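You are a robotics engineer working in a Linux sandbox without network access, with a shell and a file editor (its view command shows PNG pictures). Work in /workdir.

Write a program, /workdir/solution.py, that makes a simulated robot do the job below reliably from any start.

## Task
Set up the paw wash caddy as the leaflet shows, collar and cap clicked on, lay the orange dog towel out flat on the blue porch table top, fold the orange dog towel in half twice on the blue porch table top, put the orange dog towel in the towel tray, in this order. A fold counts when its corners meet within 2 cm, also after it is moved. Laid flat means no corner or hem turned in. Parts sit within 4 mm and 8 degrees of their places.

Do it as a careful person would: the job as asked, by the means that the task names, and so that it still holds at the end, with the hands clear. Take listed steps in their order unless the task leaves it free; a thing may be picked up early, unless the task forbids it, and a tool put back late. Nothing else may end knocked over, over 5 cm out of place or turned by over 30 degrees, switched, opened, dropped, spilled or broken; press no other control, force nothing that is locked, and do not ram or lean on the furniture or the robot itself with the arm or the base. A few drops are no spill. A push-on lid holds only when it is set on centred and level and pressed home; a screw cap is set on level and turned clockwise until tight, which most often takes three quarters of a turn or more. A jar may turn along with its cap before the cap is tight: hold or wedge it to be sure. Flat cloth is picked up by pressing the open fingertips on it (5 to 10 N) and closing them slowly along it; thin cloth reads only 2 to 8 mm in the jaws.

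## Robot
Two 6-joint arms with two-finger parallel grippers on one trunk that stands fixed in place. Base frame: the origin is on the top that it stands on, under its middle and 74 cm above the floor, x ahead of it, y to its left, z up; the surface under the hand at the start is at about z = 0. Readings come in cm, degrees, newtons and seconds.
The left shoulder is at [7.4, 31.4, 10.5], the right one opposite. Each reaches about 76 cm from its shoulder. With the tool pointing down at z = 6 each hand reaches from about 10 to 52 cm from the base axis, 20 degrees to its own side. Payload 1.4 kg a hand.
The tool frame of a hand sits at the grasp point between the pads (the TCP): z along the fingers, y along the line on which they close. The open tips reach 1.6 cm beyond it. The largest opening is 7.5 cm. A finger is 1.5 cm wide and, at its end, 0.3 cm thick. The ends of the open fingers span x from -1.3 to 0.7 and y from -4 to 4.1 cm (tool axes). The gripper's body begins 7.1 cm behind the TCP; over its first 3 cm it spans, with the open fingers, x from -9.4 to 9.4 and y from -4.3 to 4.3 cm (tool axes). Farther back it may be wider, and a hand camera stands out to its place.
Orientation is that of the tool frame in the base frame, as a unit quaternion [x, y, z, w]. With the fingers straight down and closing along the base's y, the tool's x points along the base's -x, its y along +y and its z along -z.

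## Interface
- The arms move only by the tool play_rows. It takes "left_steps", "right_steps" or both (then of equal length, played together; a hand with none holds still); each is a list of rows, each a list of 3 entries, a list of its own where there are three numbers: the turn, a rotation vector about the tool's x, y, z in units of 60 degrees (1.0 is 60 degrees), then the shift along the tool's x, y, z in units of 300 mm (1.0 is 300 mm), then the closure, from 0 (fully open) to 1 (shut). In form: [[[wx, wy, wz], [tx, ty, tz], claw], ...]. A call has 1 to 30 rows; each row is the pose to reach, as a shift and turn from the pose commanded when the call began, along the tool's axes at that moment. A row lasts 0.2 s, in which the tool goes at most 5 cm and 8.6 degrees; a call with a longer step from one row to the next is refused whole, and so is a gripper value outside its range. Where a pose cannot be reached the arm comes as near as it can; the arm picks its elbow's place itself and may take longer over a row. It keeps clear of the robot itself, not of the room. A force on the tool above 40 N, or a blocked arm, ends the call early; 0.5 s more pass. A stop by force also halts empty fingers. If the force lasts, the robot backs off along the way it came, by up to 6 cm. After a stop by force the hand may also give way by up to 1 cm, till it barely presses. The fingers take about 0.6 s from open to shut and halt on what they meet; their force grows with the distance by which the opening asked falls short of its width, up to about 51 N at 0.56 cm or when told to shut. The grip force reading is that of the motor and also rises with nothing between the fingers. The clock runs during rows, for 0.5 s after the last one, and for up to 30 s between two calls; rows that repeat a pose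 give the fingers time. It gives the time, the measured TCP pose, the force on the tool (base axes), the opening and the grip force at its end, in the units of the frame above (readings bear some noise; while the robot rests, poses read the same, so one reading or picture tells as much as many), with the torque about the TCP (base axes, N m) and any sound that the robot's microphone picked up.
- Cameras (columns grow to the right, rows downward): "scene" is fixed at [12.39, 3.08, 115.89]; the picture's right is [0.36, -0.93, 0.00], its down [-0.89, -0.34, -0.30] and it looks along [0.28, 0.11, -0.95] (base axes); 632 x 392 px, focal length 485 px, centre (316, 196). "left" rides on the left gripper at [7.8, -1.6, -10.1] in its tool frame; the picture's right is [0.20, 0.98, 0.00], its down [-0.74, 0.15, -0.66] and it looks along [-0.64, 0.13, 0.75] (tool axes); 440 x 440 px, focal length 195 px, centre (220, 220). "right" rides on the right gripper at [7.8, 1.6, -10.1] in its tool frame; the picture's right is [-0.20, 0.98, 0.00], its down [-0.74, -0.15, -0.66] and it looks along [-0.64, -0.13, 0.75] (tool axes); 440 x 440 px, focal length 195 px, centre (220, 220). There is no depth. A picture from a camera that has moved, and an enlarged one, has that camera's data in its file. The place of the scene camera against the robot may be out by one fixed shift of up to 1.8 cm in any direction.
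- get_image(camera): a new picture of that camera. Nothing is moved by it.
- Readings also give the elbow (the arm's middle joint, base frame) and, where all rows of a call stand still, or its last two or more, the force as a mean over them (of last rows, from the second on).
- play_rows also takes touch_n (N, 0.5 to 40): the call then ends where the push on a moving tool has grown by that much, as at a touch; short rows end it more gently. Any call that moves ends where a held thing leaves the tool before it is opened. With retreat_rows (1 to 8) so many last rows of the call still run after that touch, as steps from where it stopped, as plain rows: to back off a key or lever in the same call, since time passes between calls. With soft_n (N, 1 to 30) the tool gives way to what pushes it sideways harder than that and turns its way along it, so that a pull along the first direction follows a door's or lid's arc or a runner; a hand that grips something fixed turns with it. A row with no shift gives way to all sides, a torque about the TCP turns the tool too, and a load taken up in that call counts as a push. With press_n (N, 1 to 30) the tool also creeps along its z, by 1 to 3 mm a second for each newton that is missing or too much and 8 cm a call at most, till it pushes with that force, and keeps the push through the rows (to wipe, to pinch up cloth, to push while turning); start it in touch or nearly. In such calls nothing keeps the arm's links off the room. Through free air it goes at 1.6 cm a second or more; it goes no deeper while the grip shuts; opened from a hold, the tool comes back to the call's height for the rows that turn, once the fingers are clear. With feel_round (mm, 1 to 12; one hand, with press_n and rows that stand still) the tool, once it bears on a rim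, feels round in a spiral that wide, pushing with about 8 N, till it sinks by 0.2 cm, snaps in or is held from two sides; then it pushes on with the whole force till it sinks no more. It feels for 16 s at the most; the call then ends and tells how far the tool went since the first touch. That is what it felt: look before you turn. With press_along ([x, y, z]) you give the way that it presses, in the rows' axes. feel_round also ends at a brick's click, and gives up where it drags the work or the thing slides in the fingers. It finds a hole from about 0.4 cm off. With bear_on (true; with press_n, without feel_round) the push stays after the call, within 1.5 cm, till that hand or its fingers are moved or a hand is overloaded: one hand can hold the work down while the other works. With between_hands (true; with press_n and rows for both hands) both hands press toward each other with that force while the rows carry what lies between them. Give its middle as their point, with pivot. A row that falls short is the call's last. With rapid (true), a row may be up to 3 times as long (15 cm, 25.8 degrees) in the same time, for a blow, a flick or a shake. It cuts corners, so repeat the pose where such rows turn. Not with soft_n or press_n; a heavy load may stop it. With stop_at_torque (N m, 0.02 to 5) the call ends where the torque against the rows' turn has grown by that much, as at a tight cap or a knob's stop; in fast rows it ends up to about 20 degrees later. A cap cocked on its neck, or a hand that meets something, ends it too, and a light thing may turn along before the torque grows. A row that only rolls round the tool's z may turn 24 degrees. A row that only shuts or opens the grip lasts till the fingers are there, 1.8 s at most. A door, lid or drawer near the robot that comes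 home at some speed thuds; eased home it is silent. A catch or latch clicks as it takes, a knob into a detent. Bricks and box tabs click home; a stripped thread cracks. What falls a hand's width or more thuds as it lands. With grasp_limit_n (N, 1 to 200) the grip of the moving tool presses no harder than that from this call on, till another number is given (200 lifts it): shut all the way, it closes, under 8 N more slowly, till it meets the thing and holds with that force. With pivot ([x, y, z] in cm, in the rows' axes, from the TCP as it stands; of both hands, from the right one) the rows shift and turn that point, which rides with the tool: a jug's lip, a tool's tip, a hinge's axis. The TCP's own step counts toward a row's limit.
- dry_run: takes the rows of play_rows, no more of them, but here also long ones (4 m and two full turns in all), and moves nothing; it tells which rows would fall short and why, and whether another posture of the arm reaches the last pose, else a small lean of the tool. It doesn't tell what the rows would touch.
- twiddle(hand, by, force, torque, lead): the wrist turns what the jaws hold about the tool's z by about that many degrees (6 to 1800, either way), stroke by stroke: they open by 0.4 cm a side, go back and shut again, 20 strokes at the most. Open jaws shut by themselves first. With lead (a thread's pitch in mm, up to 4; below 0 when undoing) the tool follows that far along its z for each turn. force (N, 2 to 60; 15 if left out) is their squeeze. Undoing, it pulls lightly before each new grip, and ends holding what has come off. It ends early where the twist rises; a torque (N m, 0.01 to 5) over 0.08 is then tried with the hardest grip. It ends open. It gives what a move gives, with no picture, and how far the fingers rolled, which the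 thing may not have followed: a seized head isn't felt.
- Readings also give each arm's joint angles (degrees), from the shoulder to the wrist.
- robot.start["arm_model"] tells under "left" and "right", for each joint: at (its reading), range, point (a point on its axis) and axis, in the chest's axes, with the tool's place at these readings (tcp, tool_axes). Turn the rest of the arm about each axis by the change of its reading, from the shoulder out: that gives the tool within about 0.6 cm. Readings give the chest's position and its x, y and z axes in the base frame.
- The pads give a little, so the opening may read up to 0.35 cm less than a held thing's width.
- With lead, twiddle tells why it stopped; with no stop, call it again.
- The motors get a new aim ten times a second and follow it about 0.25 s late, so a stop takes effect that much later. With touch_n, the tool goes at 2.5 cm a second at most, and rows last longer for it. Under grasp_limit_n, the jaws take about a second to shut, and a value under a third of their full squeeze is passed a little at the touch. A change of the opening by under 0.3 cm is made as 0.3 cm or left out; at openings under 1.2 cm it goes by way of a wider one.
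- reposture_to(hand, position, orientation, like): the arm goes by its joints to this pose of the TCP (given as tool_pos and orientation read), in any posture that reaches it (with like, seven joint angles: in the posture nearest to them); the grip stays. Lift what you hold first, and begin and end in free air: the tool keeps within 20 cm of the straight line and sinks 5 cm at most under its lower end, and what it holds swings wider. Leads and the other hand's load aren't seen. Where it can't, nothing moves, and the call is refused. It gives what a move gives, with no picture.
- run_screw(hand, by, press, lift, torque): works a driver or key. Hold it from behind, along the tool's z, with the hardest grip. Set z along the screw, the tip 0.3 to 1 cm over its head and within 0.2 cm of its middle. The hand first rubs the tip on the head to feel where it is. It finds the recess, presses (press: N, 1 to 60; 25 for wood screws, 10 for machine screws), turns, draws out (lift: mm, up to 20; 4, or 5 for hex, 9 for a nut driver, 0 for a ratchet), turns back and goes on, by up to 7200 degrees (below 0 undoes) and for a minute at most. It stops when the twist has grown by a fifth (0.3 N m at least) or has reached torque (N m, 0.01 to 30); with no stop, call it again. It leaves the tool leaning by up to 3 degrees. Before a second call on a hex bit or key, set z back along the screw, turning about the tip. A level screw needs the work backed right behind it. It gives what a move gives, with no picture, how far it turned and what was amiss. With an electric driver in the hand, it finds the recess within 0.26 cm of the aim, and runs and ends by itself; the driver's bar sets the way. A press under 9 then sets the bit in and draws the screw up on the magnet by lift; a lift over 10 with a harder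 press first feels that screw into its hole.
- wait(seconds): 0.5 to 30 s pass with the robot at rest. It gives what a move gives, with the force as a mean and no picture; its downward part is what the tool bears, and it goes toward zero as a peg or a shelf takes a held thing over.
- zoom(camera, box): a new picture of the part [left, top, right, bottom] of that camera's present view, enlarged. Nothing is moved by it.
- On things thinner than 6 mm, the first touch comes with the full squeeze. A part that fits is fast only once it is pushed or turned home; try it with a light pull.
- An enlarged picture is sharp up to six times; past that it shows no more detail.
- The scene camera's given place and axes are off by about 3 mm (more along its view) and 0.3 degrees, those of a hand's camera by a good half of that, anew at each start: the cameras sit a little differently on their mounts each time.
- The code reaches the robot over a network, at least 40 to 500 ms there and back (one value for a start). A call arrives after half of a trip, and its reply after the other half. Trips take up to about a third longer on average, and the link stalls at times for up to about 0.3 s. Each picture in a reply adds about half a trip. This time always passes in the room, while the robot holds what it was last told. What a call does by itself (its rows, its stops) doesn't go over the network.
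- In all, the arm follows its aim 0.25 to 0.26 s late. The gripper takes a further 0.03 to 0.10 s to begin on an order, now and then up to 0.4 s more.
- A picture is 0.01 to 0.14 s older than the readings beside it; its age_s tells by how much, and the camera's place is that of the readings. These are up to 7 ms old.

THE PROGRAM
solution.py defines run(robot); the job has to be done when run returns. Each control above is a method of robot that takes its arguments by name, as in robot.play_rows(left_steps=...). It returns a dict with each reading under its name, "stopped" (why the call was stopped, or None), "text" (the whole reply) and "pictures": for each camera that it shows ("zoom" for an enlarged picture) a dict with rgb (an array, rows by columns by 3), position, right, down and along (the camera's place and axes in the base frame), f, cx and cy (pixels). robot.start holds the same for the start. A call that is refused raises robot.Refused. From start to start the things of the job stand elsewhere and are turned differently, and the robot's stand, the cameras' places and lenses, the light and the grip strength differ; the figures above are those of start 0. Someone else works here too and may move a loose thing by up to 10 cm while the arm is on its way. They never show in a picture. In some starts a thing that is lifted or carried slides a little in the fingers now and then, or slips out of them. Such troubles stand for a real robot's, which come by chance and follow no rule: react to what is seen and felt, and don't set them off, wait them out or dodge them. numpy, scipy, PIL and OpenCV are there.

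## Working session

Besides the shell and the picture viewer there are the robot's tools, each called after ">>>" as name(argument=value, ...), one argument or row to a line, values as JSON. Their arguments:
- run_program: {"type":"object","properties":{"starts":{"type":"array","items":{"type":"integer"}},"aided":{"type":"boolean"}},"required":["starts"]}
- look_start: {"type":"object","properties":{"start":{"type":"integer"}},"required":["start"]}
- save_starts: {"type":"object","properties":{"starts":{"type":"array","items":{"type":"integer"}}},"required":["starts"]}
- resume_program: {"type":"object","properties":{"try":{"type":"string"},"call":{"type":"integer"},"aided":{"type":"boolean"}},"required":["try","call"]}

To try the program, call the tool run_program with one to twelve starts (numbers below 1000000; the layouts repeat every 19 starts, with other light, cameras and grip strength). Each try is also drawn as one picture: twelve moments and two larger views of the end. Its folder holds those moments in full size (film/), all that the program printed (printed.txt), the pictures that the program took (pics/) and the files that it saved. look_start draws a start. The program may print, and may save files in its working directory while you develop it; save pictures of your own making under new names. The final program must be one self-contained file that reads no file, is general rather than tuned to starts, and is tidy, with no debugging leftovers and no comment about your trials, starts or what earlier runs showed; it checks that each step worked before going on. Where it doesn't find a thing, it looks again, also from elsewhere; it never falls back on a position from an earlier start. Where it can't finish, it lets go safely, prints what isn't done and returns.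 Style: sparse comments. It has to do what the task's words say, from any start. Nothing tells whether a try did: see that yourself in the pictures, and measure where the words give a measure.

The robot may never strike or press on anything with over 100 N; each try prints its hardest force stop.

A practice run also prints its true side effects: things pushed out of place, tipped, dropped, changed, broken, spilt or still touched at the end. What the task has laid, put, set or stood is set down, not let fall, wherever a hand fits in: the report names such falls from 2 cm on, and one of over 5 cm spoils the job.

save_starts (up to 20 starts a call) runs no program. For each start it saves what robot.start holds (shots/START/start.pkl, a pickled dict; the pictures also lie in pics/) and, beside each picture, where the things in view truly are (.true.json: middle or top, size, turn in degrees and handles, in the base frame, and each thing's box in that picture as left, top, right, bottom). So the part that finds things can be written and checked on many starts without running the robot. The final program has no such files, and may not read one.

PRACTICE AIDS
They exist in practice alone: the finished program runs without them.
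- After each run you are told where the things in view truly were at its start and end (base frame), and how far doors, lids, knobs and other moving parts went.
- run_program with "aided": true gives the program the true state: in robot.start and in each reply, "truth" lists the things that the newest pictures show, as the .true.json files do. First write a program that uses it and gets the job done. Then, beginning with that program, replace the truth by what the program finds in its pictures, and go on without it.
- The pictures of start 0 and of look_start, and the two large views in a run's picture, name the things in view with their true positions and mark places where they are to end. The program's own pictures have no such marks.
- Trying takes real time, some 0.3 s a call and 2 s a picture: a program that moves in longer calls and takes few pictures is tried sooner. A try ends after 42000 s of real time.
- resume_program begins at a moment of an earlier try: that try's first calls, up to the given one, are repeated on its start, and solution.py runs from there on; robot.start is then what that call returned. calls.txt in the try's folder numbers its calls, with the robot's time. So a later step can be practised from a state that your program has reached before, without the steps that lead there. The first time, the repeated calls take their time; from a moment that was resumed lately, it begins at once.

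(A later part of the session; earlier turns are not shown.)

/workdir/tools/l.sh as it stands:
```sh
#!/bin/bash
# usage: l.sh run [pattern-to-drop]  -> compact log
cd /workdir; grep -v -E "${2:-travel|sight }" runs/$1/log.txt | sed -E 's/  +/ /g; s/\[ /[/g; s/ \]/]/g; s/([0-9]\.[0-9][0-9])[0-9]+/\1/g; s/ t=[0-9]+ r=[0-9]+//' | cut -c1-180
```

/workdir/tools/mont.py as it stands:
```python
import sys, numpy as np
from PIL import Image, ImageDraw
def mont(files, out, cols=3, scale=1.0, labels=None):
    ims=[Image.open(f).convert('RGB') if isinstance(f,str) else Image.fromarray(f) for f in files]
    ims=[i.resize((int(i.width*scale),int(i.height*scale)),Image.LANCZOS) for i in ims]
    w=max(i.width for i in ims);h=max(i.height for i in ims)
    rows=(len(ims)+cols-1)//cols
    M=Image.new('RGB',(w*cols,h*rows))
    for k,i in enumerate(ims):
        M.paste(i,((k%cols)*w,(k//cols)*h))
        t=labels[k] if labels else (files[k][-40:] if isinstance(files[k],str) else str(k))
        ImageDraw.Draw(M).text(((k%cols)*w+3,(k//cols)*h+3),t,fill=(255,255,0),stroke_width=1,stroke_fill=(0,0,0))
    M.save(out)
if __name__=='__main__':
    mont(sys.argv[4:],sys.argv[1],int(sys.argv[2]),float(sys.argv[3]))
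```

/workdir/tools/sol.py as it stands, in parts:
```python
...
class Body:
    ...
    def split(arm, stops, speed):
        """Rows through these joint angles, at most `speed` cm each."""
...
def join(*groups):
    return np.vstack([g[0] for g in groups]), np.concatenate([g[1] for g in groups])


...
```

```bash
cd /workdir && cat > /tmp/t15.py <<'EOF'
import re,glob,sys,numpy as np
part=sys.argv[2]
for R in sorted(glob.glob(f'/workdir/runs/{sys.argv[1]}*')):
    cur=None; row=[]; out=[]
    for l in open(R+'/log.txt'):
        m=re.search(r'\] held (\w+)',l)
        if m: cur=m.group(1); tr=l.split('true')[1].strip()
        if cur!=part: continue
        m=re.search(r'\] (hover|in|entered\?) \[([^\]]*)\] \[([^\]]*)\]',l)
        if m:
            v=' '.join('%5.2f'%float(x) for x in m.group(2).split())
            if m.group(1)=='hover': row=[v]
            elif m.group(1)=='in' and row: row.append(v+' t%4.1f'%float(m.group(3).split()[0]))
            elif m.group(1)=='entered?': out.append(' | '.join(row)+('  OK' if float(m.group(2).split()[2])<-0.7 else '')); row=[]
    print(R[-3:],len(out)); print('\n'.join(out[:4]+out[4:][-1:]))
EOF
python3 /tmp/t15.py 062 cap; python3 /tmp/t15.py 062 collar; sed -n 1,60p src/e_parts.py
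```

```text
100 5
-0.46 -0.03  0.70 |  0.07 -0.09  0.12 t-5.6 |  0.57  0.10  0.06 t-2.6
-0.50 -0.02  1.09 |  0.27 -0.05  0.19 t-5.6 |  0.59  0.07  0.10 t-2.6
-0.70 -0.05  0.79 |  0.51  0.01  0.14 t-5.9 |  0.87 -0.01  0.09 t-2.7
-0.74  0.04  0.88 |  0.40  0.01  0.24 t-5.7 |  0.70  0.10  0.16 t-2.3
-0.49 -0.08  0.76 |  0.19  0.00  0.15 t-5.8 |  0.26 -0.03 -1.35 t-0.8  OK
101 4
-0.40 -0.08  0.88 | -0.01  0.04 -0.10 t-5.3 |  0.84  0.04 -0.14 t-2.8
-0.49  0.06  0.71 |  0.37 -0.11  0.00 t-5.5 |  0.81  0.07 -0.05 t-2.6
-0.71 -0.02  0.83 |  0.32 -0.05  0.02 t-5.3 |  0.63 -0.08 -0.04 t-2.4
-0.80 -0.04  0.83 |  0.47  0.12  0.07 t-5.7 |  0.37  0.03 -1.41 t-0.4  OK
102 4
-0.56 -0.01  0.93 |  0.10  0.06  0.04 t-5.7 |  0.72  0.03  0.05 t-3.1
-0.54 -0.00  0.77 |  0.34 -0.09  0.05 t-5.8 |  0.98  0.06  0.04 t-3.1
-0.79 -0.03  0.60 |  0.38 -0.06  0.14 t-5.4 |  0.61  0.06  0.08 t-2.2
-1.40 -0.05  0.88 |  0.43  0.19  0.15 t-5.5 |  0.25 -0.01 -1.34 t-0.3  OK
103 5
-0.53 -0.04  0.99 | -0.02  0.06 -0.03 t-5.1 |  0.49  0.01 -0.08 t-2.4
-0.67  0.08  0.60 |  0.27 -0.02  0.01 t-5.9 |  0.85  0.10 -0.06 t-3.2
-0.62  0.00  0.77 |  0.51  0.03  0.01 t-6.0 |  0.89 -0.04 -0.08 t-2.8
-0.90 -0.09  0.82 |  0.44  0.25  0.07 t-5.6 |  0.67  0.16 -0.02 t-2.0
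-0.41  0.02  0.97 |  0.12 -0.02 -0.07 t-5.7 |  0.23  0.07 -1.43 t-0.7  OK
104 0

105 1
-0.49  0.02  0.89 | -0.19 -0.07 -0.49 t-4.6 | -0.14  0.01 -1.36 t-0.0  OK
106 0

107 13
-0.56  0.04  0.72 |  0.08  0.06  0.10 t-5.7 |  1.01 -0.05  0.00 t-3.3
-0.61 -0.03  0.88 |  0.38  0.01  0.19 t-6.1 |  0.76  0.09  0.11 t-2.8
-0.73  0.03  0.82 |  0.43 -0.09  0.20 t-5.5 |  0.65 -0.08  0.12 t-2.2
-0.80  0.01  0.67 |  0.50 -0.03  0.29 t-5.9 |  0.71  0.07  0.17 t-2.6
-0.62  0.07  0.51 |  0.14  0.03  0.09 t-5.8 |  0.22 -0.03 -1.24 t-0.9  OK
108 1
-0.48 -0.06  0.85 | -0.19  0.13 -0.54 t-4.4 | -0.16 -0.06 -1.32 t-0.2  OK
109 5
-0.57  0.07  0.82 |  0.21 -0.09  0.11 t-5.7 |  0.65  0.00  0.05 t-2.7
-0.48  0.00  0.86 |  0.31 -0.02  0.11 t-6.1 |  0.88  0.06  0.09 t-3.4
-0.79  0.04  0.77 |  0.36 -0.01  0.23 t-5.6 |  0.57 -0.06  0.14 t-2.1
-0.84  0.02  0.83 |  0.27  0.14  0.17 t-5.3 |  0.49  0.08  0.15 t-2.1
-0.42  0.06  0.87 |  0.23 -0.06  0.02 t-5.7 |  0.15  0.02 -1.37 t-0.7  OK
110 5
-0.49  0.00  1.07 |  0.06  0.04  0.05 t-5.6 |  0.66  0.04 -0.01 t-3.0
-0.57  0.02  0.81 |  0.43  0.04  0.07 t-6.1 |  0.96 -0.01  0.01 t-3.0
-0.61  0.04  0.76 |  0.28 -0.03  0.16 t-5.8 |  0.61 -0.04  0.12 t-2.5
-0.73 -0.02  0.91 |  0.36  0.03  0.21 t-5.6 |  0.57  0.11  0.16 t-1.9
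-0.60  0.02  0.76 |  0.02  0.02  0.03 t-5.3 |  0.11  0.06 -1.28 t-0.6  OK
111 28
-0.52 -0.03  0.90 | -0.05 -0.06  0.13 t-5.5 |  0.65  0.01  0.14 t-2.9
-0.69  0.06  0.92 |  0.36  0.04  0.16 t-5.9 |  0.62 -0.05  0.14 t-2.8
-0.84  0.02  0.88 |  0.40 -0.12  0.20 t-6.0 |  0.66  0.04  0.17 t-2.3
-0.80  0.01  0.83 |  0.37  0.11  0.26 t-5.8 |  0.57  0.07  0.23 t-2.3
-0.75  0.01  0.92 |  0.30 -0.01  0.35 t-5.4 |  0.49  0.04  0.30 t-2.1
100 1
-0.25 -0.08  2.25 | -0.00  0.07 -0.52 t-7.8 |  0.19  0.08 -0.73 t-0.5  OK
101 1
-0.35  0.02  2.22 |  0.06  0.09 -0.09 t-8.6 |  0.08 -0.02 -0.86 t-0.6  OK
102 1
-0.36  0.04  2.46 | -0.02 -0.08 -0.41 t-8.2 | -0.02  0.01 -0.88 t-0.5  OK
103 1
-0.40  0.13  2.31 |  0.07 -0.06 -0.58 t-7.6 |  0.11  0.01 -0.96 t-0.4  OK
104 0

105 1
-0.23  0.00  2.32 | -0.02  0.01 -0.64 t-7.9 |  0.22 -0.09 -0.89 t-0.9  OK
106 1
-0.44 -0.04  2.28 |  0.07 -0.05 -0.68 t-7.6 |  0.23  0.04 -1.00 t-0.7  OK
107 1
-0.32  0.10  2.36 | -0.01  0.03 -0.59 t-7.8 |  0.25 -0.04 -0.87 t-0.8  OK
108 2
-0.42  0.02  2.07 | -0.14  0.02  0.44 t-8.4 | -0.09  0.07  0.14 t-1.1
-0.31  0.06  2.31 | -0.01  0.03 -0.40 t-7.7 | -0.04 -0.16 -0.90 t 0.2  OK
109 1
-0.24  0.09  2.14 | -0.08  0.11 -0.44 t-7.8 | -0.03 -0.00 -0.84 t-0.6  OK
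110 1
-0.23 -0.15  2.56 | -0.11  0.04 -0.76 t-7.8 |  0.08  0.03 -0.97 t-0.4  OK
111 1
-0.26 -0.02  2.28 | -0.04 -0.13 -0.62 t-7.6 |  0.12  0.08 -0.87 t-0.4  OK
class Part:
    """A turned part. profile: (radius, height, colour up to the next point), from the foot's rim to the axis."""

    def __init__(self, name, profile, grip, rims=()):
        self.name, self.grip, self.rims = name, grip, rims
        self.r, self.z = (np.array([p[k] for p in profile], float) for k in (0, 1))
        self.colours = [p[2] for p in profile[:-1]]
        self.radius, self.height = self.r.max(), self.z.max()
        self.normal = unit(np.stack([np.diff(self.z), -np.diff(self.r)], 1))
        self.width = 2 * self.radius_at(grip)
        self.skin = self.spread()

    def radius_at(self, z):
        return np.interp(z, self.z + 1e-4 * np.arange(len(self.z)), self.r, left=0, right=0)

    def balls(self, T):
        """Balls that roughly fill the part at pose T."""
        size = min(self.radius, self.height / 2)
        levels = np.linspace(0.6 * size, self.height - 0.6 * size, int(self.height / size) + 1)
        c, r = [(0, 0, z) for z in levels], [min(size, self.radius_at(z)) for z in levels]
        if self.radius > size:
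            c, r = c + list(ring(self.radius - size + 0.2, size, 10)[0]), r + [size] * 10
        return apply(T, c), np.array(r) + 0.15

    def covers(self, T, eye, X, slack=0.0):
        """Which of the points X the part hides from the eye."""
        back = inv(T)
        X, eye = apply(back, X), apply(back, eye)
        way = unit(eye - X)
        nearest = ((self.height / 2 * UP - X) * way).sum(1)
        t = nearest[:, None] + np.linspace(-1, 1, 50) * (self.height / 2 + self.radius)
        Y = X[:, None] + way[:, None] * t[..., None]
        solid = (Y[..., 2] > -slack) & (Y[..., 2] < self.height + slack)
        reach = self.radius_at(np.clip(Y[..., 2], 0.01, self.height - 0.05)) + slack
        return (solid & (np.hypot(Y[..., 0], Y[..., 1]) < reach) & (t > 0.05)).any(1)

    def outline(self, eye):
        """Points of its edges as seen from `eye` (own axes), with their tangents and outward ways."""
        far, side = np.hypot(eye[0], eye[1]) + 1e-6, np.arctan2(eye[1], eye[0])
        P, tangent, outward = [], [], []
        normals = np.vstack([[0, -1], self.normal])
        for k, (r, z) in enumerate(zip(self.r[:-1], self.z[:-1])):
            a, b = normals[k], normals[k + 1]
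            p, n = ring(r, z, int(20 + 16 * r))
            face = [((n * m[0] + m[1] * UP) * (eye - p)).sum(1) > 0 for m in (a, b)]
            if a[0] * b[1] - a[1] * b[0] > 1e-3:
                on = face[0] != face[1]
                mid = unit(a + b)
                P, tangent, outward = P + [p[on]], tangent + [np.cross(UP, n[on])], outward + [n[on] * mid[0] + mid[1] * UP]
            length = np.hypot(self.r[k + 1] - r, self.z[k + 1] - z)
            cos = (r - b[1] * (eye[2] - z) / b[0]) / far if b[0] > 0.05 else 2
            if abs(cos) < 1 and length > 0.4:
                t = (np.arange(int(length / 0.25)) + 0.5)[:, None] / int(length / 0.25)
                for angle in side + np.arccos(cos) * vec(1, -1):
                    n = toward(np.degrees(angle))
                    lo, hi = n * r + z * UP, n * self.r[k + 1] + self.z[k + 1] * UP
                    P, tangent = P + [lo + t * (hi - lo)], tangent + [np.tile(unit(hi - lo), (len(t), 1))]
                    outward = outward + [np.tile(n * b[0] + b[1] * UP, (len(t), 1))]
        P, tangent, outward = np.vstack(P), np.vstack(tangent), np.vstack(outward)
        seen = ~self.covers(np.eye(4), eye, P + 0.06 * outward)
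```

```bash
cd /workdir && python3 /tmp/t15.py 038 cap; python3 /tmp/t15.py 043 cap; sed -n 60,140p src/e_parts.py | grep -n "Part(" -A3; ls runs/062_start111/d*.jpg | sed -n '/d025[5-9]\|d026[0-9]\|d027[0-7]/p'
```

```text
t38 1
-0.18  0.01  0.75 |  0.29  0.14  0.03 t-5.3 |  0.34  0.03 -1.35 t-0.8  OK
t41 4
-0.17 -0.03  0.99 |  0.24  0.06  0.10 t-5.6 |  1.00  0.06  0.06 t-3.3
-0.14 -0.02  0.94 |  0.45  0.05  0.09 t-5.8 |  1.02  0.01  0.06 t-3.5
-0.01  0.01  0.79 |  0.45  0.08  0.08 t-6.1 |  1.06 -0.03  0.06 t-3.5
-0.18  0.02  0.77 |  0.48  0.03  0.10 t-5.9 |  0.55 -0.07 -1.34 t-0.8  OK
t42 1
-0.12  0.01  0.75 |  0.21  0.08 -0.27 t-5.1 |  0.18  0.13 -1.53 t-0.5  OK
t43 2
-0.13  0.09  0.96 |  0.21 -0.06  0.05 t-5.4 |  0.89  0.03 -0.00 t-3.1
 0.01 -0.00  0.84 |  0.36  0.03  0.04 t-6.1 |  0.28 -0.03 -1.37 t-0.7  OK
t44 1
-0.07 -0.08  0.88 | -0.04 -0.09 -0.26 t-5.0 | -0.03 -0.04 -1.34 t-0.4  OK
t45 1
-0.16 -0.02  0.84 |  0.22  0.03  0.05 t-5.7 |  0.27  0.04 -1.35 t-0.8  OK
t46 1
-0.23  0.02  0.76 |  0.21  0.03  0.01 t-5.4 |  0.49 -0.04 -1.19 t-0.7  OK
t47 4
-0.00  0.09  0.90 |  0.20 -0.12  0.03 t-5.3 |  0.89  0.07 -0.06 t-3.0
-0.14 -0.01  0.74 |  0.20 -0.03 -0.00 t-5.6 |  0.95  0.11 -0.02 t-3.1
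-0.10 -0.00  0.93 |  0.44  0.05  0.06 t-6.0 |  0.87  0.11 -0.03 t-3.4
-0.17  0.04  0.97 |  0.34  0.02 -0.06 t-5.6 |  0.24 -0.03 -1.48 t-0.5  OK
t41 0

t43 3
-0.09  0.10  1.04 |  0.21  0.07  0.01 t-5.5 |  0.91  0.06 -0.01 t-3.1
-0.15 -0.09  0.73 |  0.28  0.04  0.05 t-5.6 |  0.96  0.05  0.04 t-3.1
-0.05 -0.01  0.87 |  0.31  0.05 -0.10 t-5.3 |  0.34  0.03 -1.39 t-0.6  OK
t44 1
-0.26  0.00  0.70 |  0.18  0.01  0.07 t-5.5 |  0.25  0.00 -1.28 t-0.4  OK
t46 1
 0.07  0.17  0.72 |  0.02 -0.05 -0.12 t-5.1 |  0.03  0.06 -1.47 t-0.1  OK
t48 1
-0.11  0.01  1.00 |  0.09 -0.04 -0.34 t-4.6 |  0.10 -0.03 -1.56 t-0.2  OK
t49 0

t50 4
-0.08  0.02  0.85 |  0.28 -0.09  0.01 t-5.8 |  0.95  0.05 -0.01 t-3.1
-0.13 -0.09  0.82 |  0.21  0.08 -0.07 t-5.4 |  1.19  0.03 -0.17 t-3.4
-0.09  0.02  0.65 |  0.11 -0.05 -0.03 t-5.5 |  1.08  0.09 -0.08 t-3.1
-0.11 -0.07  0.92 |  0.37  0.08 -0.04 t-6.0 |  0.30  0.10 -1.41 t-0.8  OK
t51 8
-0.02  0.08  0.83 |  0.24  0.11 -0.03 t-5.6 |  0.71 -0.05 -0.09 t-2.4
-0.09  0.04  0.92 |  0.19  0.06 -0.03 t-5.6 |  0.87 -0.00 -0.04 t-3.0
-0.11 -0.01  0.90 |  0.28  0.05  0.00 t-5.7 |  0.96 -0.01 -0.07 t-3.1
-0.10 -0.08  0.88 |  0.16  0.07  0.04 t-5.4 |  0.91 -0.04 -0.02 t-2.9
-0.03  0.04  0.93 |  0.33  0.04  0.04 t-5.8 |  0.27  0.01 -1.38 t-0.4  OK
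t52 1
-0.26 -0.00  0.82 |  0.13 -0.03  0.12 t-5.5 |  0.11  0.01 -1.34 t-0.7  OK
t53 2
-0.12  0.06  0.75 |  0.16 -0.08  0.02 t-5.4 |  0.84  0.06 -0.01 t-2.8
-0.23  0.07  0.68 |  0.20 -0.04  0.12 t-5.5 |  0.31  0.01 -1.29 t-0.5  OK
t54 0

t55 1
-0.06  0.08  0.81 | -0.13 -0.04 -0.64 t-3.9 |  0.02 -0.03 -1.32 t-0.1  OK
24:    Part('washer', [(2.8, 0, 'teal'), (2.8, 6.8, None), (2.63, 6.85, 'teal'), (2.63, 8.2, 'teal'),
25-                    (2.33, 8.2, None), (0, 8.2, None)], 5.6, [(2.33, 8.2)]),
26:    Part('liner', [(2.2, 0, 'lime'), (2.2, 8.9, 'lime'), (1.8, 8.9, None), (0, 8.9, None)], 8.3),
27:    Part('collar', [(3.0, 0, 'white'), (3.0, 2.5, 'white'), (2.8, 2.7, 'white'), (1.7, 2.7, None),
28-                    (0, 2.7, None)], 2.05, [(1.7, 2.7)]),
29:    Part('soap', [(1.9, 0, 'amber'), (1.9, 2.7, 'label'), (1.9, 6.7, 'amber'), (1.9, 8.05, 'amber'),
30-                  (1.75, 8.2, 'amber'), (1.4, 8.2, 'white'), (1.4, 9.85, 'white'), (1.27, 10, 'white'),
31-                  (0, 10, None)], 6.6),
32:    Part('brush', [(1.6, 0, 'bristle'), (1.6, 1.8, 'wood'), (1.6, 3.1, 'wood'), (0.85, 4.0, 'wood'),
33-                   (1.2, 5.2, 'wood'), (1.2, 6.6, 'wood'), (0.9, 7, 'wood'), (0, 7, None)], 5.8),
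34:    Part('balm', [(1.3, 0, 'pink'), (1.3, 2.5, 'label'), (1.3, 4.8, 'pink'), (1.3, 5.7, 'pink'), (1.18, 5.8, None),
35-                  (0.97, 5.8, 'wax'), (0.97, 7.3, 'wax'), (0.8, 7.5, 'wax'), (0, 7.5, None)], 4.9),
36:    Part('cap', [(1.3, 0, 'pink'), (1.3, 1.95, 'pink'), (1.17, 2.1, 'pink'), (0, 2.1, None)], 2.0))}
37-
38-
39-def tones(rgb, blur=0.8):
runs/062_start111/d0256_held_cap.jpg
runs/062_start111/d0257_base.jpg
runs/062_start111/d0259_held_cap.jpg
runs/062_start111/d0260_base.jpg
runs/062_start111/d0262_held_cap.jpg
runs/062_start111/d0263_base.jpg
runs/062_start111/d0266_held_cap.jpg
runs/062_start111/d0269_held_cap.jpg
runs/062_start111/d0270_base.jpg
runs/062_start111/d0272_held_cap.jpg
runs/062_start111/d0273_base.jpg
runs/062_start111/d0276_held_cap.jpg
```

```bash
cd /workdir && bash tools/l.sh 062_start104 'sight ' | awk '/SEATED liner/{f=1} f' | grep -v "travel left \[[0-9. ]*19" | head -48; echo; bash tools/l.sh 062_start106 'sight ' | awk '/SEATED collar/{f=1} f' | head -52 | grep -v "travel.*19\.\|travel.* 22\."
```

```text
[119] SEATED liner [-0.12 0.19 -0.11] [0.28 -0.36] 0.68 [0.08 0.04 -0.15]
[119] plan collar [2.6 20. -23.4]
[121] see collar [-0.13 0.16 0.11] 1.0 0.83
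[127] see collar [-0.14 -0.07 0.02] 1.0 0.75
[127] at grasp [-0.53 0.11 -0.31] 0.92
[129] see collar [-0.01 -0.04 0.02] 0.99 0.65
[129] at grasp [0.3 0.15 -0.04] 0.76
[130] grip 5.86 6.0 32.3
[131] gripped [-0.05 0.09 0.01] [-0.09 -0.03] 0.97 0.5 [-0.45 -0.04 0.11]
[133] held collar [-0.01 0. -0.] [0.08 -0.01] [0.95 0.94 0.6] true [-0.12 -0.23 0.26]
[133] travel left [53.18 32.67 13.98] height 12 room 1.7 1.6
[134] reply play_rows stopped in row 5 (left hand): the held thing left the tool; the commanded pose is now the measured one {'stopped in row 5 (left hand)': 'the held thing left t
[134] FAILED collar the left hand was stopped on its way: stopped in row 5 (left hand): the held thing left the tool; the commanded pose is now the measured one
[138] travel left [12.22 53.2 22.] height None room 7.0 2.0
[140] moved? caddy 0.92
[150] travel left [12.22 53.2 22.] height None room 8.2 2.0
[153] scan collar [44.98 20.12 0.] 0.53
[153] scan lying collar [42.12 23.37 3.] -59.99 0.67
[153] scan soap [31.75 28.12 0.] 0.7
[153] scan lying soap [27.25 23.28 1.9] 48.00 0.42
[153] scan brush [36.69 49.8 0.] 0.78
[153] scan lying brush [34.2 47.08 1.6] 51.0 0.61
[153] scan balm [28.15 35.45 0.] 0.82
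[153] scan lying balm [37.01 56.9 1.3] -81.00 0.52
[153] scan cap [37.07 55.53 0.] 0.92
[153] scan lying cap [35.86 54.26 1.3] 45.0 0.95
[163] travel left [12.22 53.2 22.] height None room 7.6 2.0
[166] scan collar [45.33 19.82 0.] 0.6
[166] scan lying collar [40.23 18.72 3.] 29.99 0.68
[166] scan soap [31.72 28.07 0.] 0.74
[166] scan lying soap [27.65 23.48 1.9] 48.00 0.42
[166] scan brush [36.68 49.84 0.] 0.77
[166] scan lying brush [34.86 47.4 1.6] 48.00 0.55
[166] scan balm [28.17 35.47 0.] 0.8
[166] scan lying balm [37.01 56.9 1.3] -81.00 0.47
[166] scan cap [37.1 55.62 0.] 0.93
[166] scan lying cap [36.14 54.38 1.3] 51.0 0.95
[166] plan collar [2.06 20. -104.54]
[168] see collar [-1.88 0.2 -0.] 0.05 0.24
[168] FAILED collar a part was moved
[171] travel left [10.41 46.44 22.] height None room 7.2 2.0
[173] moved? caddy 0.95
[183] travel left [12.22 53.2 22.] height None room 7.4 2.0
[186] scan collar [45.25 20.13 0.] 0.59
[186] scan lying collar [40.34 18.92 3.] 21.0 0.67
[186] scan soap [31.75 28.12 0.] 0.73
[186] scan lying soap [27.25 23.28 1.9] 48.00 0.41
[186] scan brush [36.72 49.83 0.] 0.77

[158] SEATED collar [0.53 -0.05 0.43] [-0.4 0.17] 1.0 snap [-0.5 0.13 -0.2]
[158] plan soap [1.43 32. 47.22]
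[158] travel left [27.34 36.43 11.6] height 12 room 1.7 1.5
[160] see soap [-0.33 0.04 0.1] 0.65 0.71
[166] see soap [0. -0.06 0.04] 0.71 0.35
[166] at grasp [0.12 -0.05 0.17] 1.14
[167] grip 3.7 3.8 36.5
[168] gripped [-0.01 0.03 -0.] [-0.34 -0.14] 0.72 -0.6 [-0.3 0.27 0.13]
[170] held soap [0.15 0.04 -0.03] [-1.3 -0.27] [0.75 0.62 0.56] true [-0.01 0.42 0.23]
[170] travel left [54.29 24.46 11.5] height 15 room 1.2 1.1
[171] reply play_rows stopped in row 8 (left hand): the held thing left the tool; the commanded pose is now the measured one {'heard': 'thud', 'stopped in row 8 (left hand)': 'the 
[171] FAILED soap the left hand was stopped on its way: stopped in row 8 (left hand): the held thing left the tool; the commanded pose is now the measured one
[177] moved? caddy 0.98
[190] scan soap [16.47 -5.7 0.] 0.28
[190] scan lying soap [28.54 39.38 1.9] -171.00 0.78
[190] scan brush [29.73 44.27 0.] 0.85
[190] scan lying brush [27.69 41.06 1.6] 57.00 0.61
[190] scan balm [30.16 7.71 0.] 0.82
[190] scan lying balm [12.25 42.56 1.3] 33.0 0.47
[190] scan cap [26.27 18.58 0.] 0.93
[190] scan lying cap [24.86 19.28 1.3] -27.00 0.96
[190] travel left [20.44 38.1 11.9] height None room 2.7 2.0
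[192] see soap [-0.04 0.11 0.01] 0.49 0.8
[193] end 1 -0.53 0.03 0.38
[193] FAILED soap the soap lies out of reach
[198] moved? caddy 0.97
[211] scan soap [16.45 -3.61 0.] 0.29
[211] scan lying soap [28.29 39.64 1.9] -167.99 0.78
[211] scan brush [29.72 44.22 0.] 0.86
[211] scan lying brush [27.69 41.06 1.6] 57.00 0.62
[211] scan balm [30.1 7.67 0.] 0.83
[211] scan lying balm [12.25 42.16 1.3] 33.0 0.45
[211] scan cap [26.24 18.57 0.] 0.94
[211] scan lying cap [24.95 19.42 1.3] -36.00 0.96
[211] travel left [20.27 37.93 11.9] height None room 2.0 1.8
[213] see soap [0.19 -0.09 -0.] 0.46 0.81
[214] end 1 -0.53 0.02 0.40
[214] FAILED soap the soap lies out of reach
```

```bash
cd /workdir && bash tools/l.sh 062_start108 'sight ' | awk '/SEATED washer/{f=1} /SEATED liner/{f=0} f' | grep -v "travel\|\] scan \(soap\|brush\|balm\|cap\|collar\)\|scan lying \(soap\|brush\|balm\|cap\|collar\)" | head -70; ls runs/062_start104/d*.jpg | tail -22 | xargs -n1 basename | tr '\n' ' '; ls runs/062_start106/d*.jpg | tail -32 | xargs -n1 basename | tr '\n' ' '
```

```text
[71] SEATED washer [-0.28 -0.03 0.3] [0.78 -0.04] 0.89 [0.16 0.13 0.]
[71] plan liner [2.2 40. 2.76]
[73] see liner [-0.22 -0.15 -0.05] 0.78 0.87
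[79] see liner [0.23 0.1 0.07] 0.77 0.86
[79] at grasp [0.42 -0.09 -0.09] 0.59
[81] see liner [0. -0.04 0.02] 0.78 0.87
[81] at grasp [-0.29 0.08 -0.02] 0.36
[82] grip 4.08 4.4 9.2
[83] gripped [0.04 0.01 -0.01] [-0.8 0.66] 0.89 4.3 [0.07 0.13 -0.02]
[85] held liner [0.18 -0.06 0.] [-1.27 0.32] [0.25 0.22 0.3] true [-5.38 0.64 4.3]
[86] reply play_rows stopped in row 1 (left hand): the held thing left the tool; the commanded pose is now the measured one {'stopped in row 1 (left hand)': 'the held thing left th
[86] FAILED liner the left hand was stopped on its way: stopped in row 1 (left hand): the held thing left the tool; the commanded pose is now the measured one
[92] moved? caddy 0.93
[105] scan liner [40.21 30.53 0.] 0.57
[105] scan lying liner [33.95 31.2 2.2] 0.0 0.72
[107] see liner [1.28 -0.2 0.01] 0.34 0.6
[108] end 0 -0.05 0.05 0.38
[108] FAILED liner the liner lies out of reach
[113] moved? caddy 0.95
[126] scan liner [40.19 30.53 0.] 0.57
[126] scan lying liner [34.4 31.5 2.2] -9.0 0.71
[128] see liner [0.35 -0.44 0.02] 0.4 0.6
[129] end 0 -0.10 0.46 0.44
[129] lying plan liner (np.float64(-0.46), (np.float64(4.45), 0, -10))
[131] see liner [-0.35 0.05 -0.01] 0.33 0.71
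[134] grip 3.92 4.4 9.2
[135] gripped [-0.07 0.27 -0.] [87.44 -2.56] 0.27 0.2 [0.12 0.32 -1.39]
[137] held liner [0.19 0. -0.] [-1.29 -0.03] [0.27 0.25 0.33] true [0.28 0.35 -1.41]
[137] set down [38.35 59.57 2.2] [0.6 -0.8 0.] 9.52
[139] held liner [-7.32 0.01 0.82] [36.71 -0.06] [0.17 0.19 0.31] true [0.1 -0.23 2.82]
[141] held liner [-0.22 0.08 0.01] [1.46 -0.38] [0.59 0.59 0.29] true [-0.68 1.05 1.72]
[143] held liner [-0. 0.02 -0.] [-0.05 -0.14] [0.67 0.65 0.3] true [-0.7 1.01 1.53]
[143] down [[0.6 -0.8 0.02]
 [38.22 59.31 4.74]]
[148] see liner [1.18 -1.44 -0.01] 0.86 0.86
[149] end 1 0.98 0.42 0.16
[149] lying plan liner (0.8, (np.float64(7.30), 0, 0))
[151] see liner [-0.2 -0.11 0.11] 0.92 0.86
[154] grip 4.05 4.4 7.1
[155] gripped [-0.35 0.2 -0.07] [40.65 -49.35] 0.89 2.8 [-0.47 0.32 0.03]
[157] held liner [0.09 0.01 -0.01] [-0.5 -0.04] [0.85 0.85 0.85] true [-0.22 0.37 0.13]
[157] set down [38.35 59.57 2.2] [0.6 -0.8 0.] 9.52
[159] held liner [0.05 0.01 -0.] [-0.22 -0.08] [0.86 0.86 0.86] true [-0.3 0.31 0.13]
[161] held liner [-0.08 -0.01 0.01] [0.52 0.06] [0.86 0.86 0.86] true [-0.51 0.29 0.01]
[163] held liner [-0.01 0.01 -0.] [0.05 -0.03] [0.85 0.86 0.88] true [-0.33 0.21 0.02]
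[163] down [[0.59 -0.81 -0.]
 [38.34 59.55 2.24]]
[167] see liner [0.1 0.07 -0.01] 0.91 0.86
[168] end 1 1.07 0.45 0.18
[168] lying plan liner (1.78, (np.float64(7.30), 0, -30))
[170] see liner [-0.09 -0.36 0.09] 0.91 0.73
[173] grip 3.97 4.4 14.9
[174] gripped [-0.19 0.19 0.04] [35.93 -54.07] 0.75 5.9 [-0.43 0.2 0.11]
[176] held liner [0.09 0. -0.02] [-0.61 -0.06] [0.81 0.85 0.75] true [-0.31 0.2 0.22]
[176] set down [29. 32. 0.] [0. 0. 1.] 15.65
[178] held liner [-0. -0.03 -0.04] [0.02 0.07] [0.77 0.77 0.79] true [-0.21 0.17 -0.03]
[180] held liner [-0. 0.01 -0.01] [-0. -0.14] [0.75 0.8 0.75] true [-0.14 0.06 0.08]
[182] held liner [-0.02 -0. -0.02] [0.12 -0.02] [0.7 0.74 0.76] true [-0.07 0.13 0.05]
[182] down [[-0.01 0.01 1.]
 [29.03 32.03 0.3]]
[184] plan liner [2.02 40. 35.05]
[186] see liner [0.56 0.38 0.07] 0.81 0.87
[189] see liner [-0.5 -0.45 -0.05] 0.93 0.86
[189] at grasp [-0.43 0.23 0.46] 1.04
[191] see liner [0.04 0.06 -0.01] 0.86 0.86
[191] at grasp [0.13 0. -0.08] 0.56
[192] grip 4.0 4.4 11.6
[193] gripped [0.03 0.04 -0.03] [0.03 -0.02] 0.78 4.7 [0.01 0.23 -0.07]
[195] held liner [0.09 0. -0.01] [-0.58 -0.14] [0.72 0.74 0.7] true [0.29 0.17 0.06]
[197] held liner [-0.14 0.01 -0.] [-0.74 -0.08] [0.91 0.97 0.94] true [0.23 0.25 0.02]
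d0111_base.jpg d0114_held_liner.jpg d0116_held_liner.jpg d0119_seated_liner.jpg d0121_see_collar.jpg d0127_see_collar.jpg d0129_see_collar.jpg d0131_gripped_collar.jpg d0133_held_collar.jpg d0135_failed.jpg d0168_see_collar.jpg d0169_failed.jpg d0188_see_collar.jpg d0189_failed.jpg d0208_see_collar.jpg d0209_failed.jpg d0228_see_collar.jpg d0229_failed.jpg d0248_see_collar.jpg d0249_failed.jpg d0268_see_collar.jpg d0269_failed.jpg d0138_held_collar.jpg d0139_base.jpg d0141_held_collar.jpg d0142_base.jpg d0144_held_collar.jpg d0145_base.jpg d0148_held_collar.jpg d0150_held_collar.jpg d0158_seated_collar.jpg d0160_see_soap.jpg d0166_see_soap.jpg d0168_gripped_soap.jpg d0170_held_soap.jpg d0172_failed.jpg d0192_see_soap.jpg d0193_end.jpg d0194_failed.jpg d0213_see_soap.jpg d0214_end.jpg d0215_failed.jpg d0234_see_soap.jpg d0235_end.jpg d0236_failed.jpg d0255_see_soap.jpg d0256_end.jpg d0257_failed.jpg d0276_see_soap.jpg d0277_end.jpg d0278_failed.jpg d0297_see_soap.jpg d0298_end.jpg d0299_failed.jpg 
```

```bash
cd /workdir && python3 tools/mont.py v/a.png 5 0.8 runs/062_start104/d0133*.jpg runs/062_start104/d0135*.jpg runs/062_start104/d0168*.jpg runs/062_start104/d0169*.jpg runs/062_start106/d0170*.jpg runs/062_start106/d0172*.jpg runs/062_start106/d0192*.jpg runs/062_start106/d0194*.jpg runs/062_start108/d0083*.jpg runs/062_start108/d0085*.jpg runs/062_start108/d0087*.jpg runs/062_start108/d0107*.jpg runs/062_start108/d0129*.jpg runs/062_start108/d0135*.jpg runs/062_start108/d0141*.jpg
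```

```text
(no output)
```

View /workdir/v/a.png

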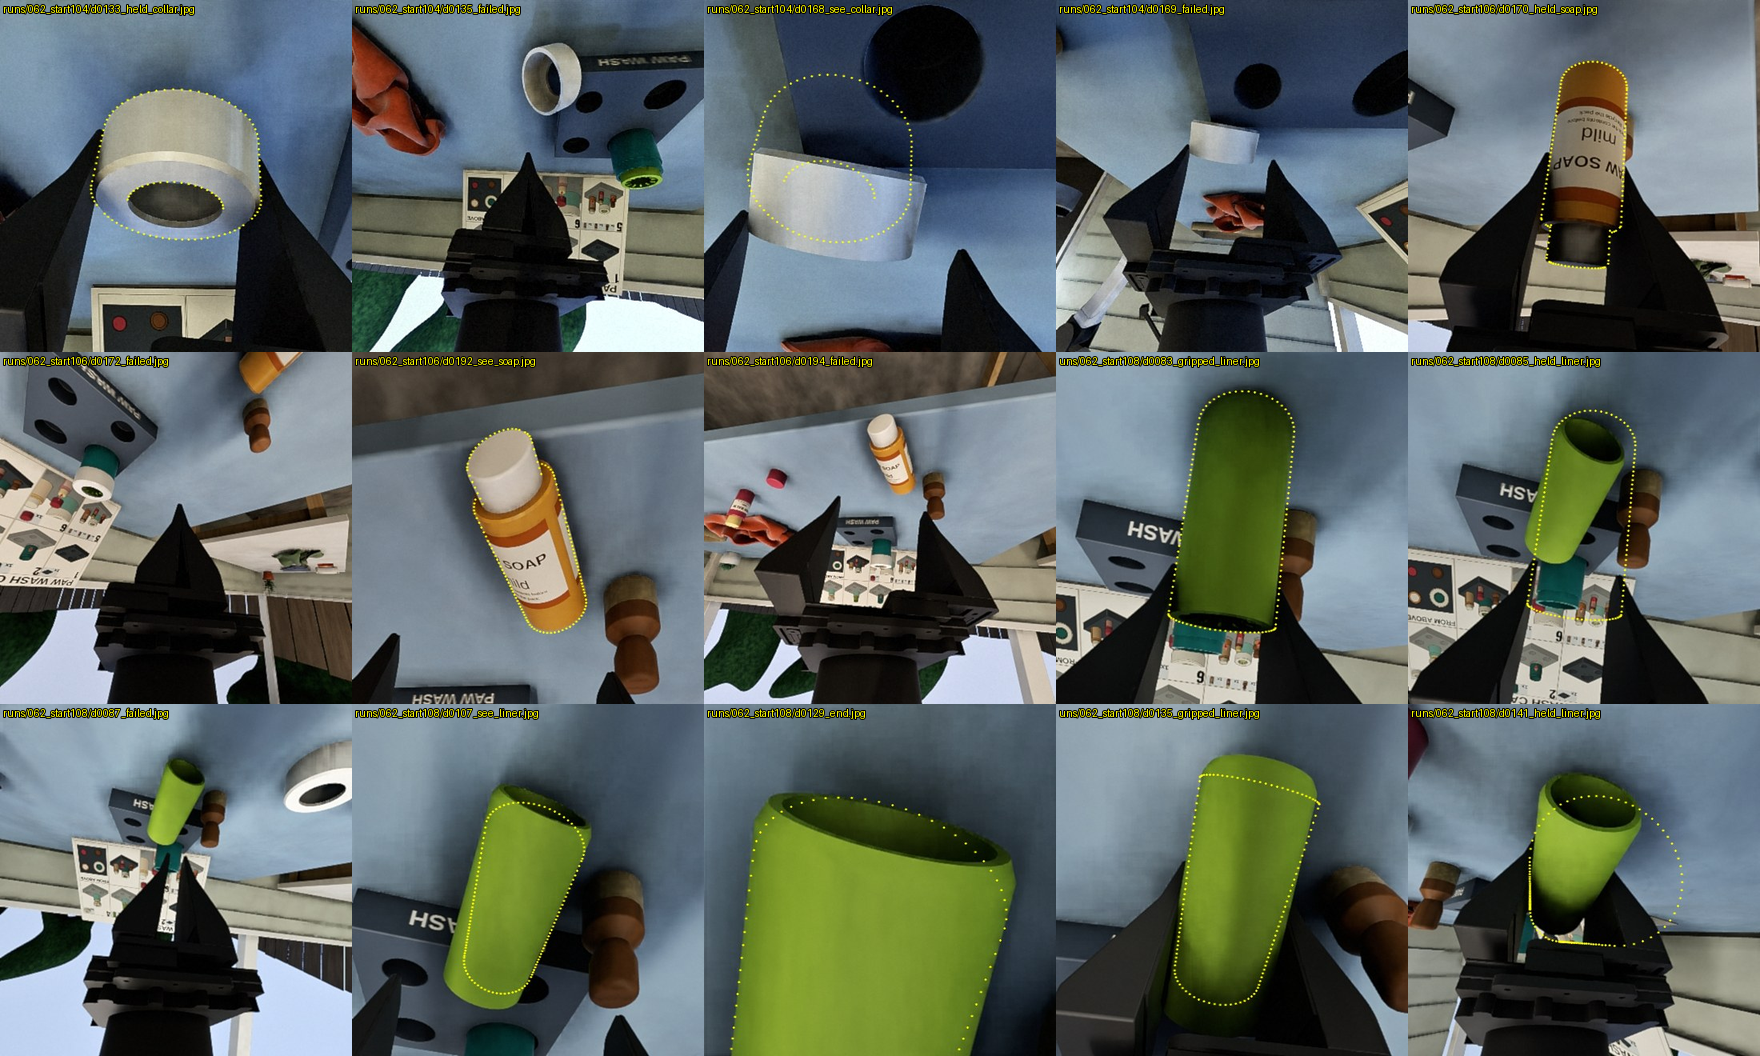

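```bash
cd /workdir && cat > /tmp/t16.py <<'EOF'
import re,glob,sys,numpy as np
for R in sorted(glob.glob(f'/workdir/runs/{sys.argv[1]}*')):
    L=open(R+'/log.txt').read().split('\n'); stage='S'; out={'S':[],'F':[],'2':[],'4':[]}; started=False; forces=[]
    for i,l in enumerate(L):
        if '] edge' in l: started=True
        if not started: continue
        if 'flat?' in l or '] pair' in l: stage='S'
        if 'TOWEL flat' in l: stage='F'
        if 'TOWEL half' in l: stage='2'
        if 'TOWEL quarter' in l: stage='4'
        m=re.search(r'\] grip ([\d. -]+)$',l)
        if m:
            res=''
            for k in L[i+1:]:
                if 'missed' in k: res='M'
                if 'slipped' in k: res='s'
                if res or re.search(r'\] (grip|towel|TOWEL (half|quarter|tray))',k): break
            out[stage].append('/'.join('%02d'%round(100*float(x)) for x in m.group(1).split())+res)
        m=re.search(r'\] shut (.*)',l)
        if m: forces+= [float(x.split()[-1]) for x in re.findall(r'\[([^\]]*)\]',m.group(1))]
    if forces: print(R[-3:],'force',np.median(forces))
    for k,v in out.items():
        if v: print('  ',k,' '.join(v))
EOF
python3 /tmp/t16.py 062
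```

```text
100 force 30.2
   S 00/61M 42 50/42 42/40
   F 23/61
   2 46
   4 97
101 force 30.3
   S 85/39 39/48 44/44 46/44 44/57 60/46 44/51 48 53 55/51 44/41
   F 25/23 41/23 32/25
   2 51 53
   4 99
102 force 33.9
   S 156/81 00/88M 00/75M 38/64 40/38 43/43 12M 27 61/38 42/72 40/35
   F 40/29 42/17M 29/27 45/17M 42/18M 25/18M 30/16M 27/30
   2 48 55
   4 120
103 force 30.7
   S 92/82 26/73 40/40 49/46 40/49 00M 00M 66 00M 59 00/26M 43/40 26/56 86/00M 00/56M 33/43 59 109/66 56/43 40/56 46/36 43/59 40/59 43/43 79/53 26 46/69 30/49 73/00M 66/00M 49/53 79/46 26/53 46/43 43/63 46/26s 00/82M 40/76 00/79M 49/86 46/40 46/43 40/53
   F 40/23s 26/26 36/40 26/30 30/26 30/20 43/26
   2 43 49 56 53
   4 135
105 force 28.25
   S 70/61s 00/58M 38/38 54/58 70/38 45/26 51/61 00/61M 29/42 54/48 35/45 45/58 00/42M 45/00M 00/51M 51/26 42/80 42/38 42/48 26/48 45/54 45/58 35/51 48/58 45/00M 58/51 22/48 42/48 38/35 38/58 29/54 42/54 38/54 42/54 45/48 61/58 45/58 00/61M 45/48 45/26 77/58 48/54 00/58M
   F 16/26M 26/19M 26/26 26/61 26/00M 26/51s 26/26 22/13M 26/19M 26/16M
107 force 29.35
   S 65/00M 74/63 00/50M 38/50 00/38M 43/36 00/40M 81/41 36/56 43/68 43/54 04/47M 97/61 47/00M 43/36 41/00M 40/00M 43/41 00/36M 54/41 38/58 00/52M 34/40 40/59 45/52
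   F 38/41 41/16M 29/00M 25/32 36/43 31/29 36/41s 29/41s 25/13M 41/29
   2 61
   4 101
108 force 29.9
   S 00/49M 76/65 27/46s 35/62 46/43 30/62 43/57 32/46 46/38 41/78 43/54 81/65 62/59 57/68 00/41M 41/59 46/32 00/57M 35/46 86/62 41/54 78/70 59/65 57/65 59/78 49/46 59/43 41/46 46/41 43 81/65 46/51 51/62 46/32 46/70 30/62 00/57M 00/41M 30/54 00/35M 46/46s 24/00M 43/00M 43/62 73/00M 27/30 43/70 27/41 46/51 62/41 38/35
   F 38/38s 38/24 24/51s 24/35 24/19M 24/11M 24/11M 35/30 27/19M 27/16M
   2 43
109 force 43.7
   S 68/90 53/82 42/40 45/38
   F 28/28
   2 47
   4 90
110 force 30.1
   S 62/43 41/48 46/41 43/62 43/50 43/48 48/46 29/48 60/38 31/43 26/41 31/41 29/41 36/62 48/00M 29/00M 46/17M 41/36 36/38 41/02M 43/00M 43/41 43/38 46/00M 29/31s 00M 38 43/46 36/72 50/41
```

```bash
cd /workdir && cat > /tmp/t17.py <<'EOF'
import re,glob,sys,numpy as np
rows=[]
for R in sorted(glob.glob(f'/workdir/runs/{sys.argv[1]}*')):
    L=open(R+'/log.txt').read().split('\n'); stage=None
    for i,l in enumerate(L):
        if 'flat?' in l or '] pair' in l: stage='S'
        if 'TOWEL flat' in l:
            stage='F'; c=np.array(eval(re.search(r'(\[\[.*\]\])',l).group(1))); mid=c.mean(0)
            T=[c[np.argmax((c-mid)[:,:2]@d)] for d in ([-1,1],[-1,-1])]; seen={}
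        if stage!='F': continue
        m=re.search(r'corner (left|right) \[([^\]]*)\] \[([^\]]*)\]',l)
        if m and m.group(1) not in seen: seen[m.group(1)]=np.array(m.group(2).split(),float)+np.array(m.group(3).split(),float)
        if '] pressed' in l: P=[np.array(x.split(),float) for x in re.findall(r'\[([^\]]*)\]',l)[1:]]
        if '] shut' in l: S=[np.array(x.split(),float) for x in re.findall(r'\[([^\]]*)\]',l)[1:]]
        m=re.search(r'\] grip ([\d. -]+)$',l)
        if m:
            g=[float(x) for x in m.group(1).split()]
            for k,s in enumerate(('left','right')):
                e=seen.get(s,np.full(2,np.nan))-T[k][:2]
                rows.append((g[k],R[-3:],l[1:].split()[0],s,e,T[k][2],P[k],S[k][:4]))
            stage=None
np.set_printoptions(precision=2,suppress=True,floatmode='fixed',sign=' ')
for r in sorted(rows,key=lambda r:r[0]): print('%.2f'%r[0],r[1],'%4s'%r[2],r[3][0],'err',r[4],'z',r[5],'press',r[6],'shut',r[7])
EOF
python3 /tmp/t17.py 062 | awk 'NR<=24 || NR%3==0'
```

```text
0.00 105 1163 r err [-0.50 -1.18] z 0.3 press [-0.38 -0.05  0.88  9.00] shut [-1.05 -0.43  0.05  0.00]
0.00 107  631 r err [-0.79 -0.54] z 0.5 press [-0.36 -0.14  0.96 10.00] shut [-0.88 -0.02  0.08  0.00]
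0.11 108 1044 r err [ 0.07 -0.78] z 0.3 press [-0.15 -0.07  1.02 10.40] shut [-1.40 -0.48  0.08  0.62]
0.11 108 1060 r err [ 0.06 -0.78] z 0.7 press [-0.18 -0.26  0.99 11.30] shut [-0.47 -0.50  0.22  0.11]
0.13 105 1442 r err [-0.25 -1.60] z 0.4 press [-0.34  0.17  0.88 11.40] shut [-0.92 -0.10  0.10  0.13]
0.13 107 1042 r err [-0.79 -0.10] z 0.3 press [-0.19 -0.10  0.95  7.50] shut [-1.03 -0.42  0.07  0.16]
0.16 102  653 r err [-0.53 -1.00] z 0.5 press [-0.33 -0.27  0.85  8.70] shut [-0.69 -0.43  0.03  0.16]
0.16 105  648 l err [ 0.12 -0.36] z 0.6 press [-0.42  0.38  1.00 10.30] shut [-0.79  0.57  0.24  0.16]
0.16 105 1507 r err [-0.25 -1.76] z 0.9 press [-0.40  0.03  0.89  9.10] shut [-0.95 -0.30  0.04  0.19]
0.16 107  615 r err [-1.08 -0.30] z 0.3 press [-0.24 -0.15  0.93  8.20] shut [-1.00 -0.44  0.10  0.18]
0.16 108 1512 r err [-0.01 -0.85] z 0.3 press [-0.26 -0.17  0.99  9.40] shut [-0.68 -0.59  0.15  0.19]
0.17 102  453 r err [-0.87 -0.63] z 0.5 press [-0.39 -0.32  0.85  8.20] shut [-0.95 -0.70 -0.01  0.18]
0.17 102  605 r err [-0.91 -0.79] z 0.3 press [-0.24 -0.20  0.83  7.90] shut [-0.95 -0.61 -0.04  0.18]
0.18 102  621 r err [-0.65 -0.83] z 0.3 press [-0.34 -0.30  0.84  8.50] shut [-0.92 -0.58 -0.03  0.18]
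0.18 102  637 r err [-0.61 -1.00] z 0.3 press [-0.26 -0.24  0.83  7.90] shut [-0.90 -0.54 -0.03  0.18]
0.19 105  671 r err [-0.04 -1.78] z 0.3 press [-0.28 -0.01  0.86  6.60] shut [-1.05 -0.57  0.09  0.48]
0.19 105 1484 r err [ 0.15 -1.44] z 0.7 press [-0.45 -0.03  0.87  8.60] shut [-0.84 -0.09  0.05  0.29]
0.19 108 1028 r err [-0.35 -0.69] z 0.3 press [-0.13 -0.05  1.02  8.90] shut [-0.86 -0.37  0.18  0.19]
0.19 108 1496 r err [-0.29 -0.74] z 0.3 press [-0.24 -0.21  1.01 11.90] shut [-1.86 -0.46  0.07  0.62]
0.20 103  951 r err [ 0.01 -0.07] z 0.5 press [-0.30 -0.12  1.05 12.30] shut [-0.83 -0.47  0.18  0.20]
0.22 105 1442 l err [ 0.29 -0.33] z 0.6 press [-0.39  0.21  1.00 10.80] shut [-1.25  0.45  0.11  0.32]
0.23 100  402 l err [-1.21  1.42] z 0.3 press [-0.20  0.28  1.06  7.60] shut [-0.96  0.55  0.18  0.25]
0.23 101  449 r err [-0.02 -0.35] z 0.3 press [-0.20 -0.14  1.04 10.20] shut [-0.87 -0.54  0.22  0.67]
0.23 101  515 r err [ 0.21 -0.23] z 0.3 press [-0.42 -0.35  1.01 11.90] shut [-0.99 -0.60  0.17  0.23]
0.24 108  802 l err [ 0.05  0.39] z 0.3 press [-0.31  0.20  1.10 11.20] shut [-0.93  0.51  0.17  0.46]
0.24 108 1044 l err [ 0.31  0.55] z 0.3 press [-0.19  0.12  1.10  9.00] shut [-1.05  0.15  0.22  0.24]
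0.25 101  637 r err [ 0.09 -0.07] z 0.3 press [-0.36 -0.34  1.00  8.90] shut [-1.15 -0.67  0.07  0.64]
0.25 107 1042 l err [-0.69  0.50] z 0.3 press [-0.06  0.09  1.05  7.20] shut [-0.95  0.33  0.16  0.32]
0.26 103  707 l err [ 0.04  0.57] z 1.2 press [-0.25  0.28  1.06  8.90] shut [-0.71  0.52  0.29  0.73]
0.26 105  648 r err [-0.21 -2.03] z 0.4 press [-0.21  0.01  0.89  7.30] shut [-0.84 -0.16 -0.02  0.64]
0.26 105  696 r err [ 0.05 -1.57] z 0.3 press [-0.19  0.10  0.87  8.90] shut [-0.80 -0.41  0.04  0.26]
0.26 105 1186 l err [ 0.39 -0.25] z 0.4 press [-0.33  0.33  0.99 11.10] shut [-0.67  0.12  0.16  0.26]
0.26 105 1484 l err [ 0.17 -0.42] z 0.3 press [-0.44  0.27  1.02  9.70] shut [-1.02  0.61  0.09  0.26]
0.27 102  669 l err [-0.45  0.10] z 0.5 press [-0.03  0.01  1.32 10.80] shut [ 0.08 -0.27  0.52  0.27]
0.28 109  442 l err [ 0.04  0.01] z 0.5 press [-0.24  0.11  1.29 13.10] shut [-0.78  0.24  0.37  0.42]
0.29 102  469 l err [-0.10 -0.71] z 0.3 press [-0.19  0.04  1.32 12.00] shut [-0.56  0.16  0.54  0.61]
0.29 107  954 l err [-0.72  0.55] z 1.0 press [ 0.04 -0.10  1.05  6.90] shut [-0.60  0.38  0.30  0.29]
0.30 102  669 r err [-0.79 -1.34] z 0.7 press [-0.23 -0.20  0.87  9.30] shut [-0.92 -0.51 -0.05  0.34]
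0.30 103  951 l err [ 0.06  0.65] z 0.3 press [-0.22  0.25  1.08  9.00] shut [-0.39  0.42  0.46  0.33]
0.32 101  637 l err [ 0.18  0.23] z 0.3 press [-0.20  0.14  0.76  7.30] shut [-1.11  0.41 -0.11  0.32]
0.35 108 1076 l err [ 0.33  0.47] z 0.3 press [-0.22  0.17  1.13 11.80] shut [-0.57  0.38  0.28  0.51]
0.36 107  880 l err [-0.66  0.43] z 0.3 press [-0.00  0.13  1.01  6.40] shut [-0.58  0.37  0.30  0.40]
0.38 108  565 r err [-0.23 -0.57] z 0.6 press [-0.30 -0.17  1.01 13.10] shut [-0.93 -0.53  0.11  0.43]
0.40 103  404 l err [ 0.29  0.63] z 0.3 press [-0.20  0.18  1.07 11.40] shut [-0.61  0.48  0.19  0.46]
0.41 107  538 r err [-0.98 -0.07] z 0.3 press [-0.30 -0.18  0.94  9.10] shut [-1.15 -0.47  0.04  0.49]
0.41 107  954 r err [-0.94 -0.06] z 0.3 press [-0.23 -0.22  0.97  8.20] shut [-0.95 -0.32  0.04  0.45]
0.42 102  621 l err [-0.29 -0.04] z 0.5 press [-0.02 -0.03  1.33 12.80] shut [-0.61  0.22  0.40  0.47]
0.45 102  605 l err [-0.38 -0.20] z 0.5 press [  0.07   0.01   1.33  10.70] shut [-0.60  0.20  0.42  0.55]
0.61 100  402 r err [-0.76  0.60] z 0.3 press [-0.20  0.01  0.99  9.30] shut [-1.69 -0.38  0.07  0.76]
```

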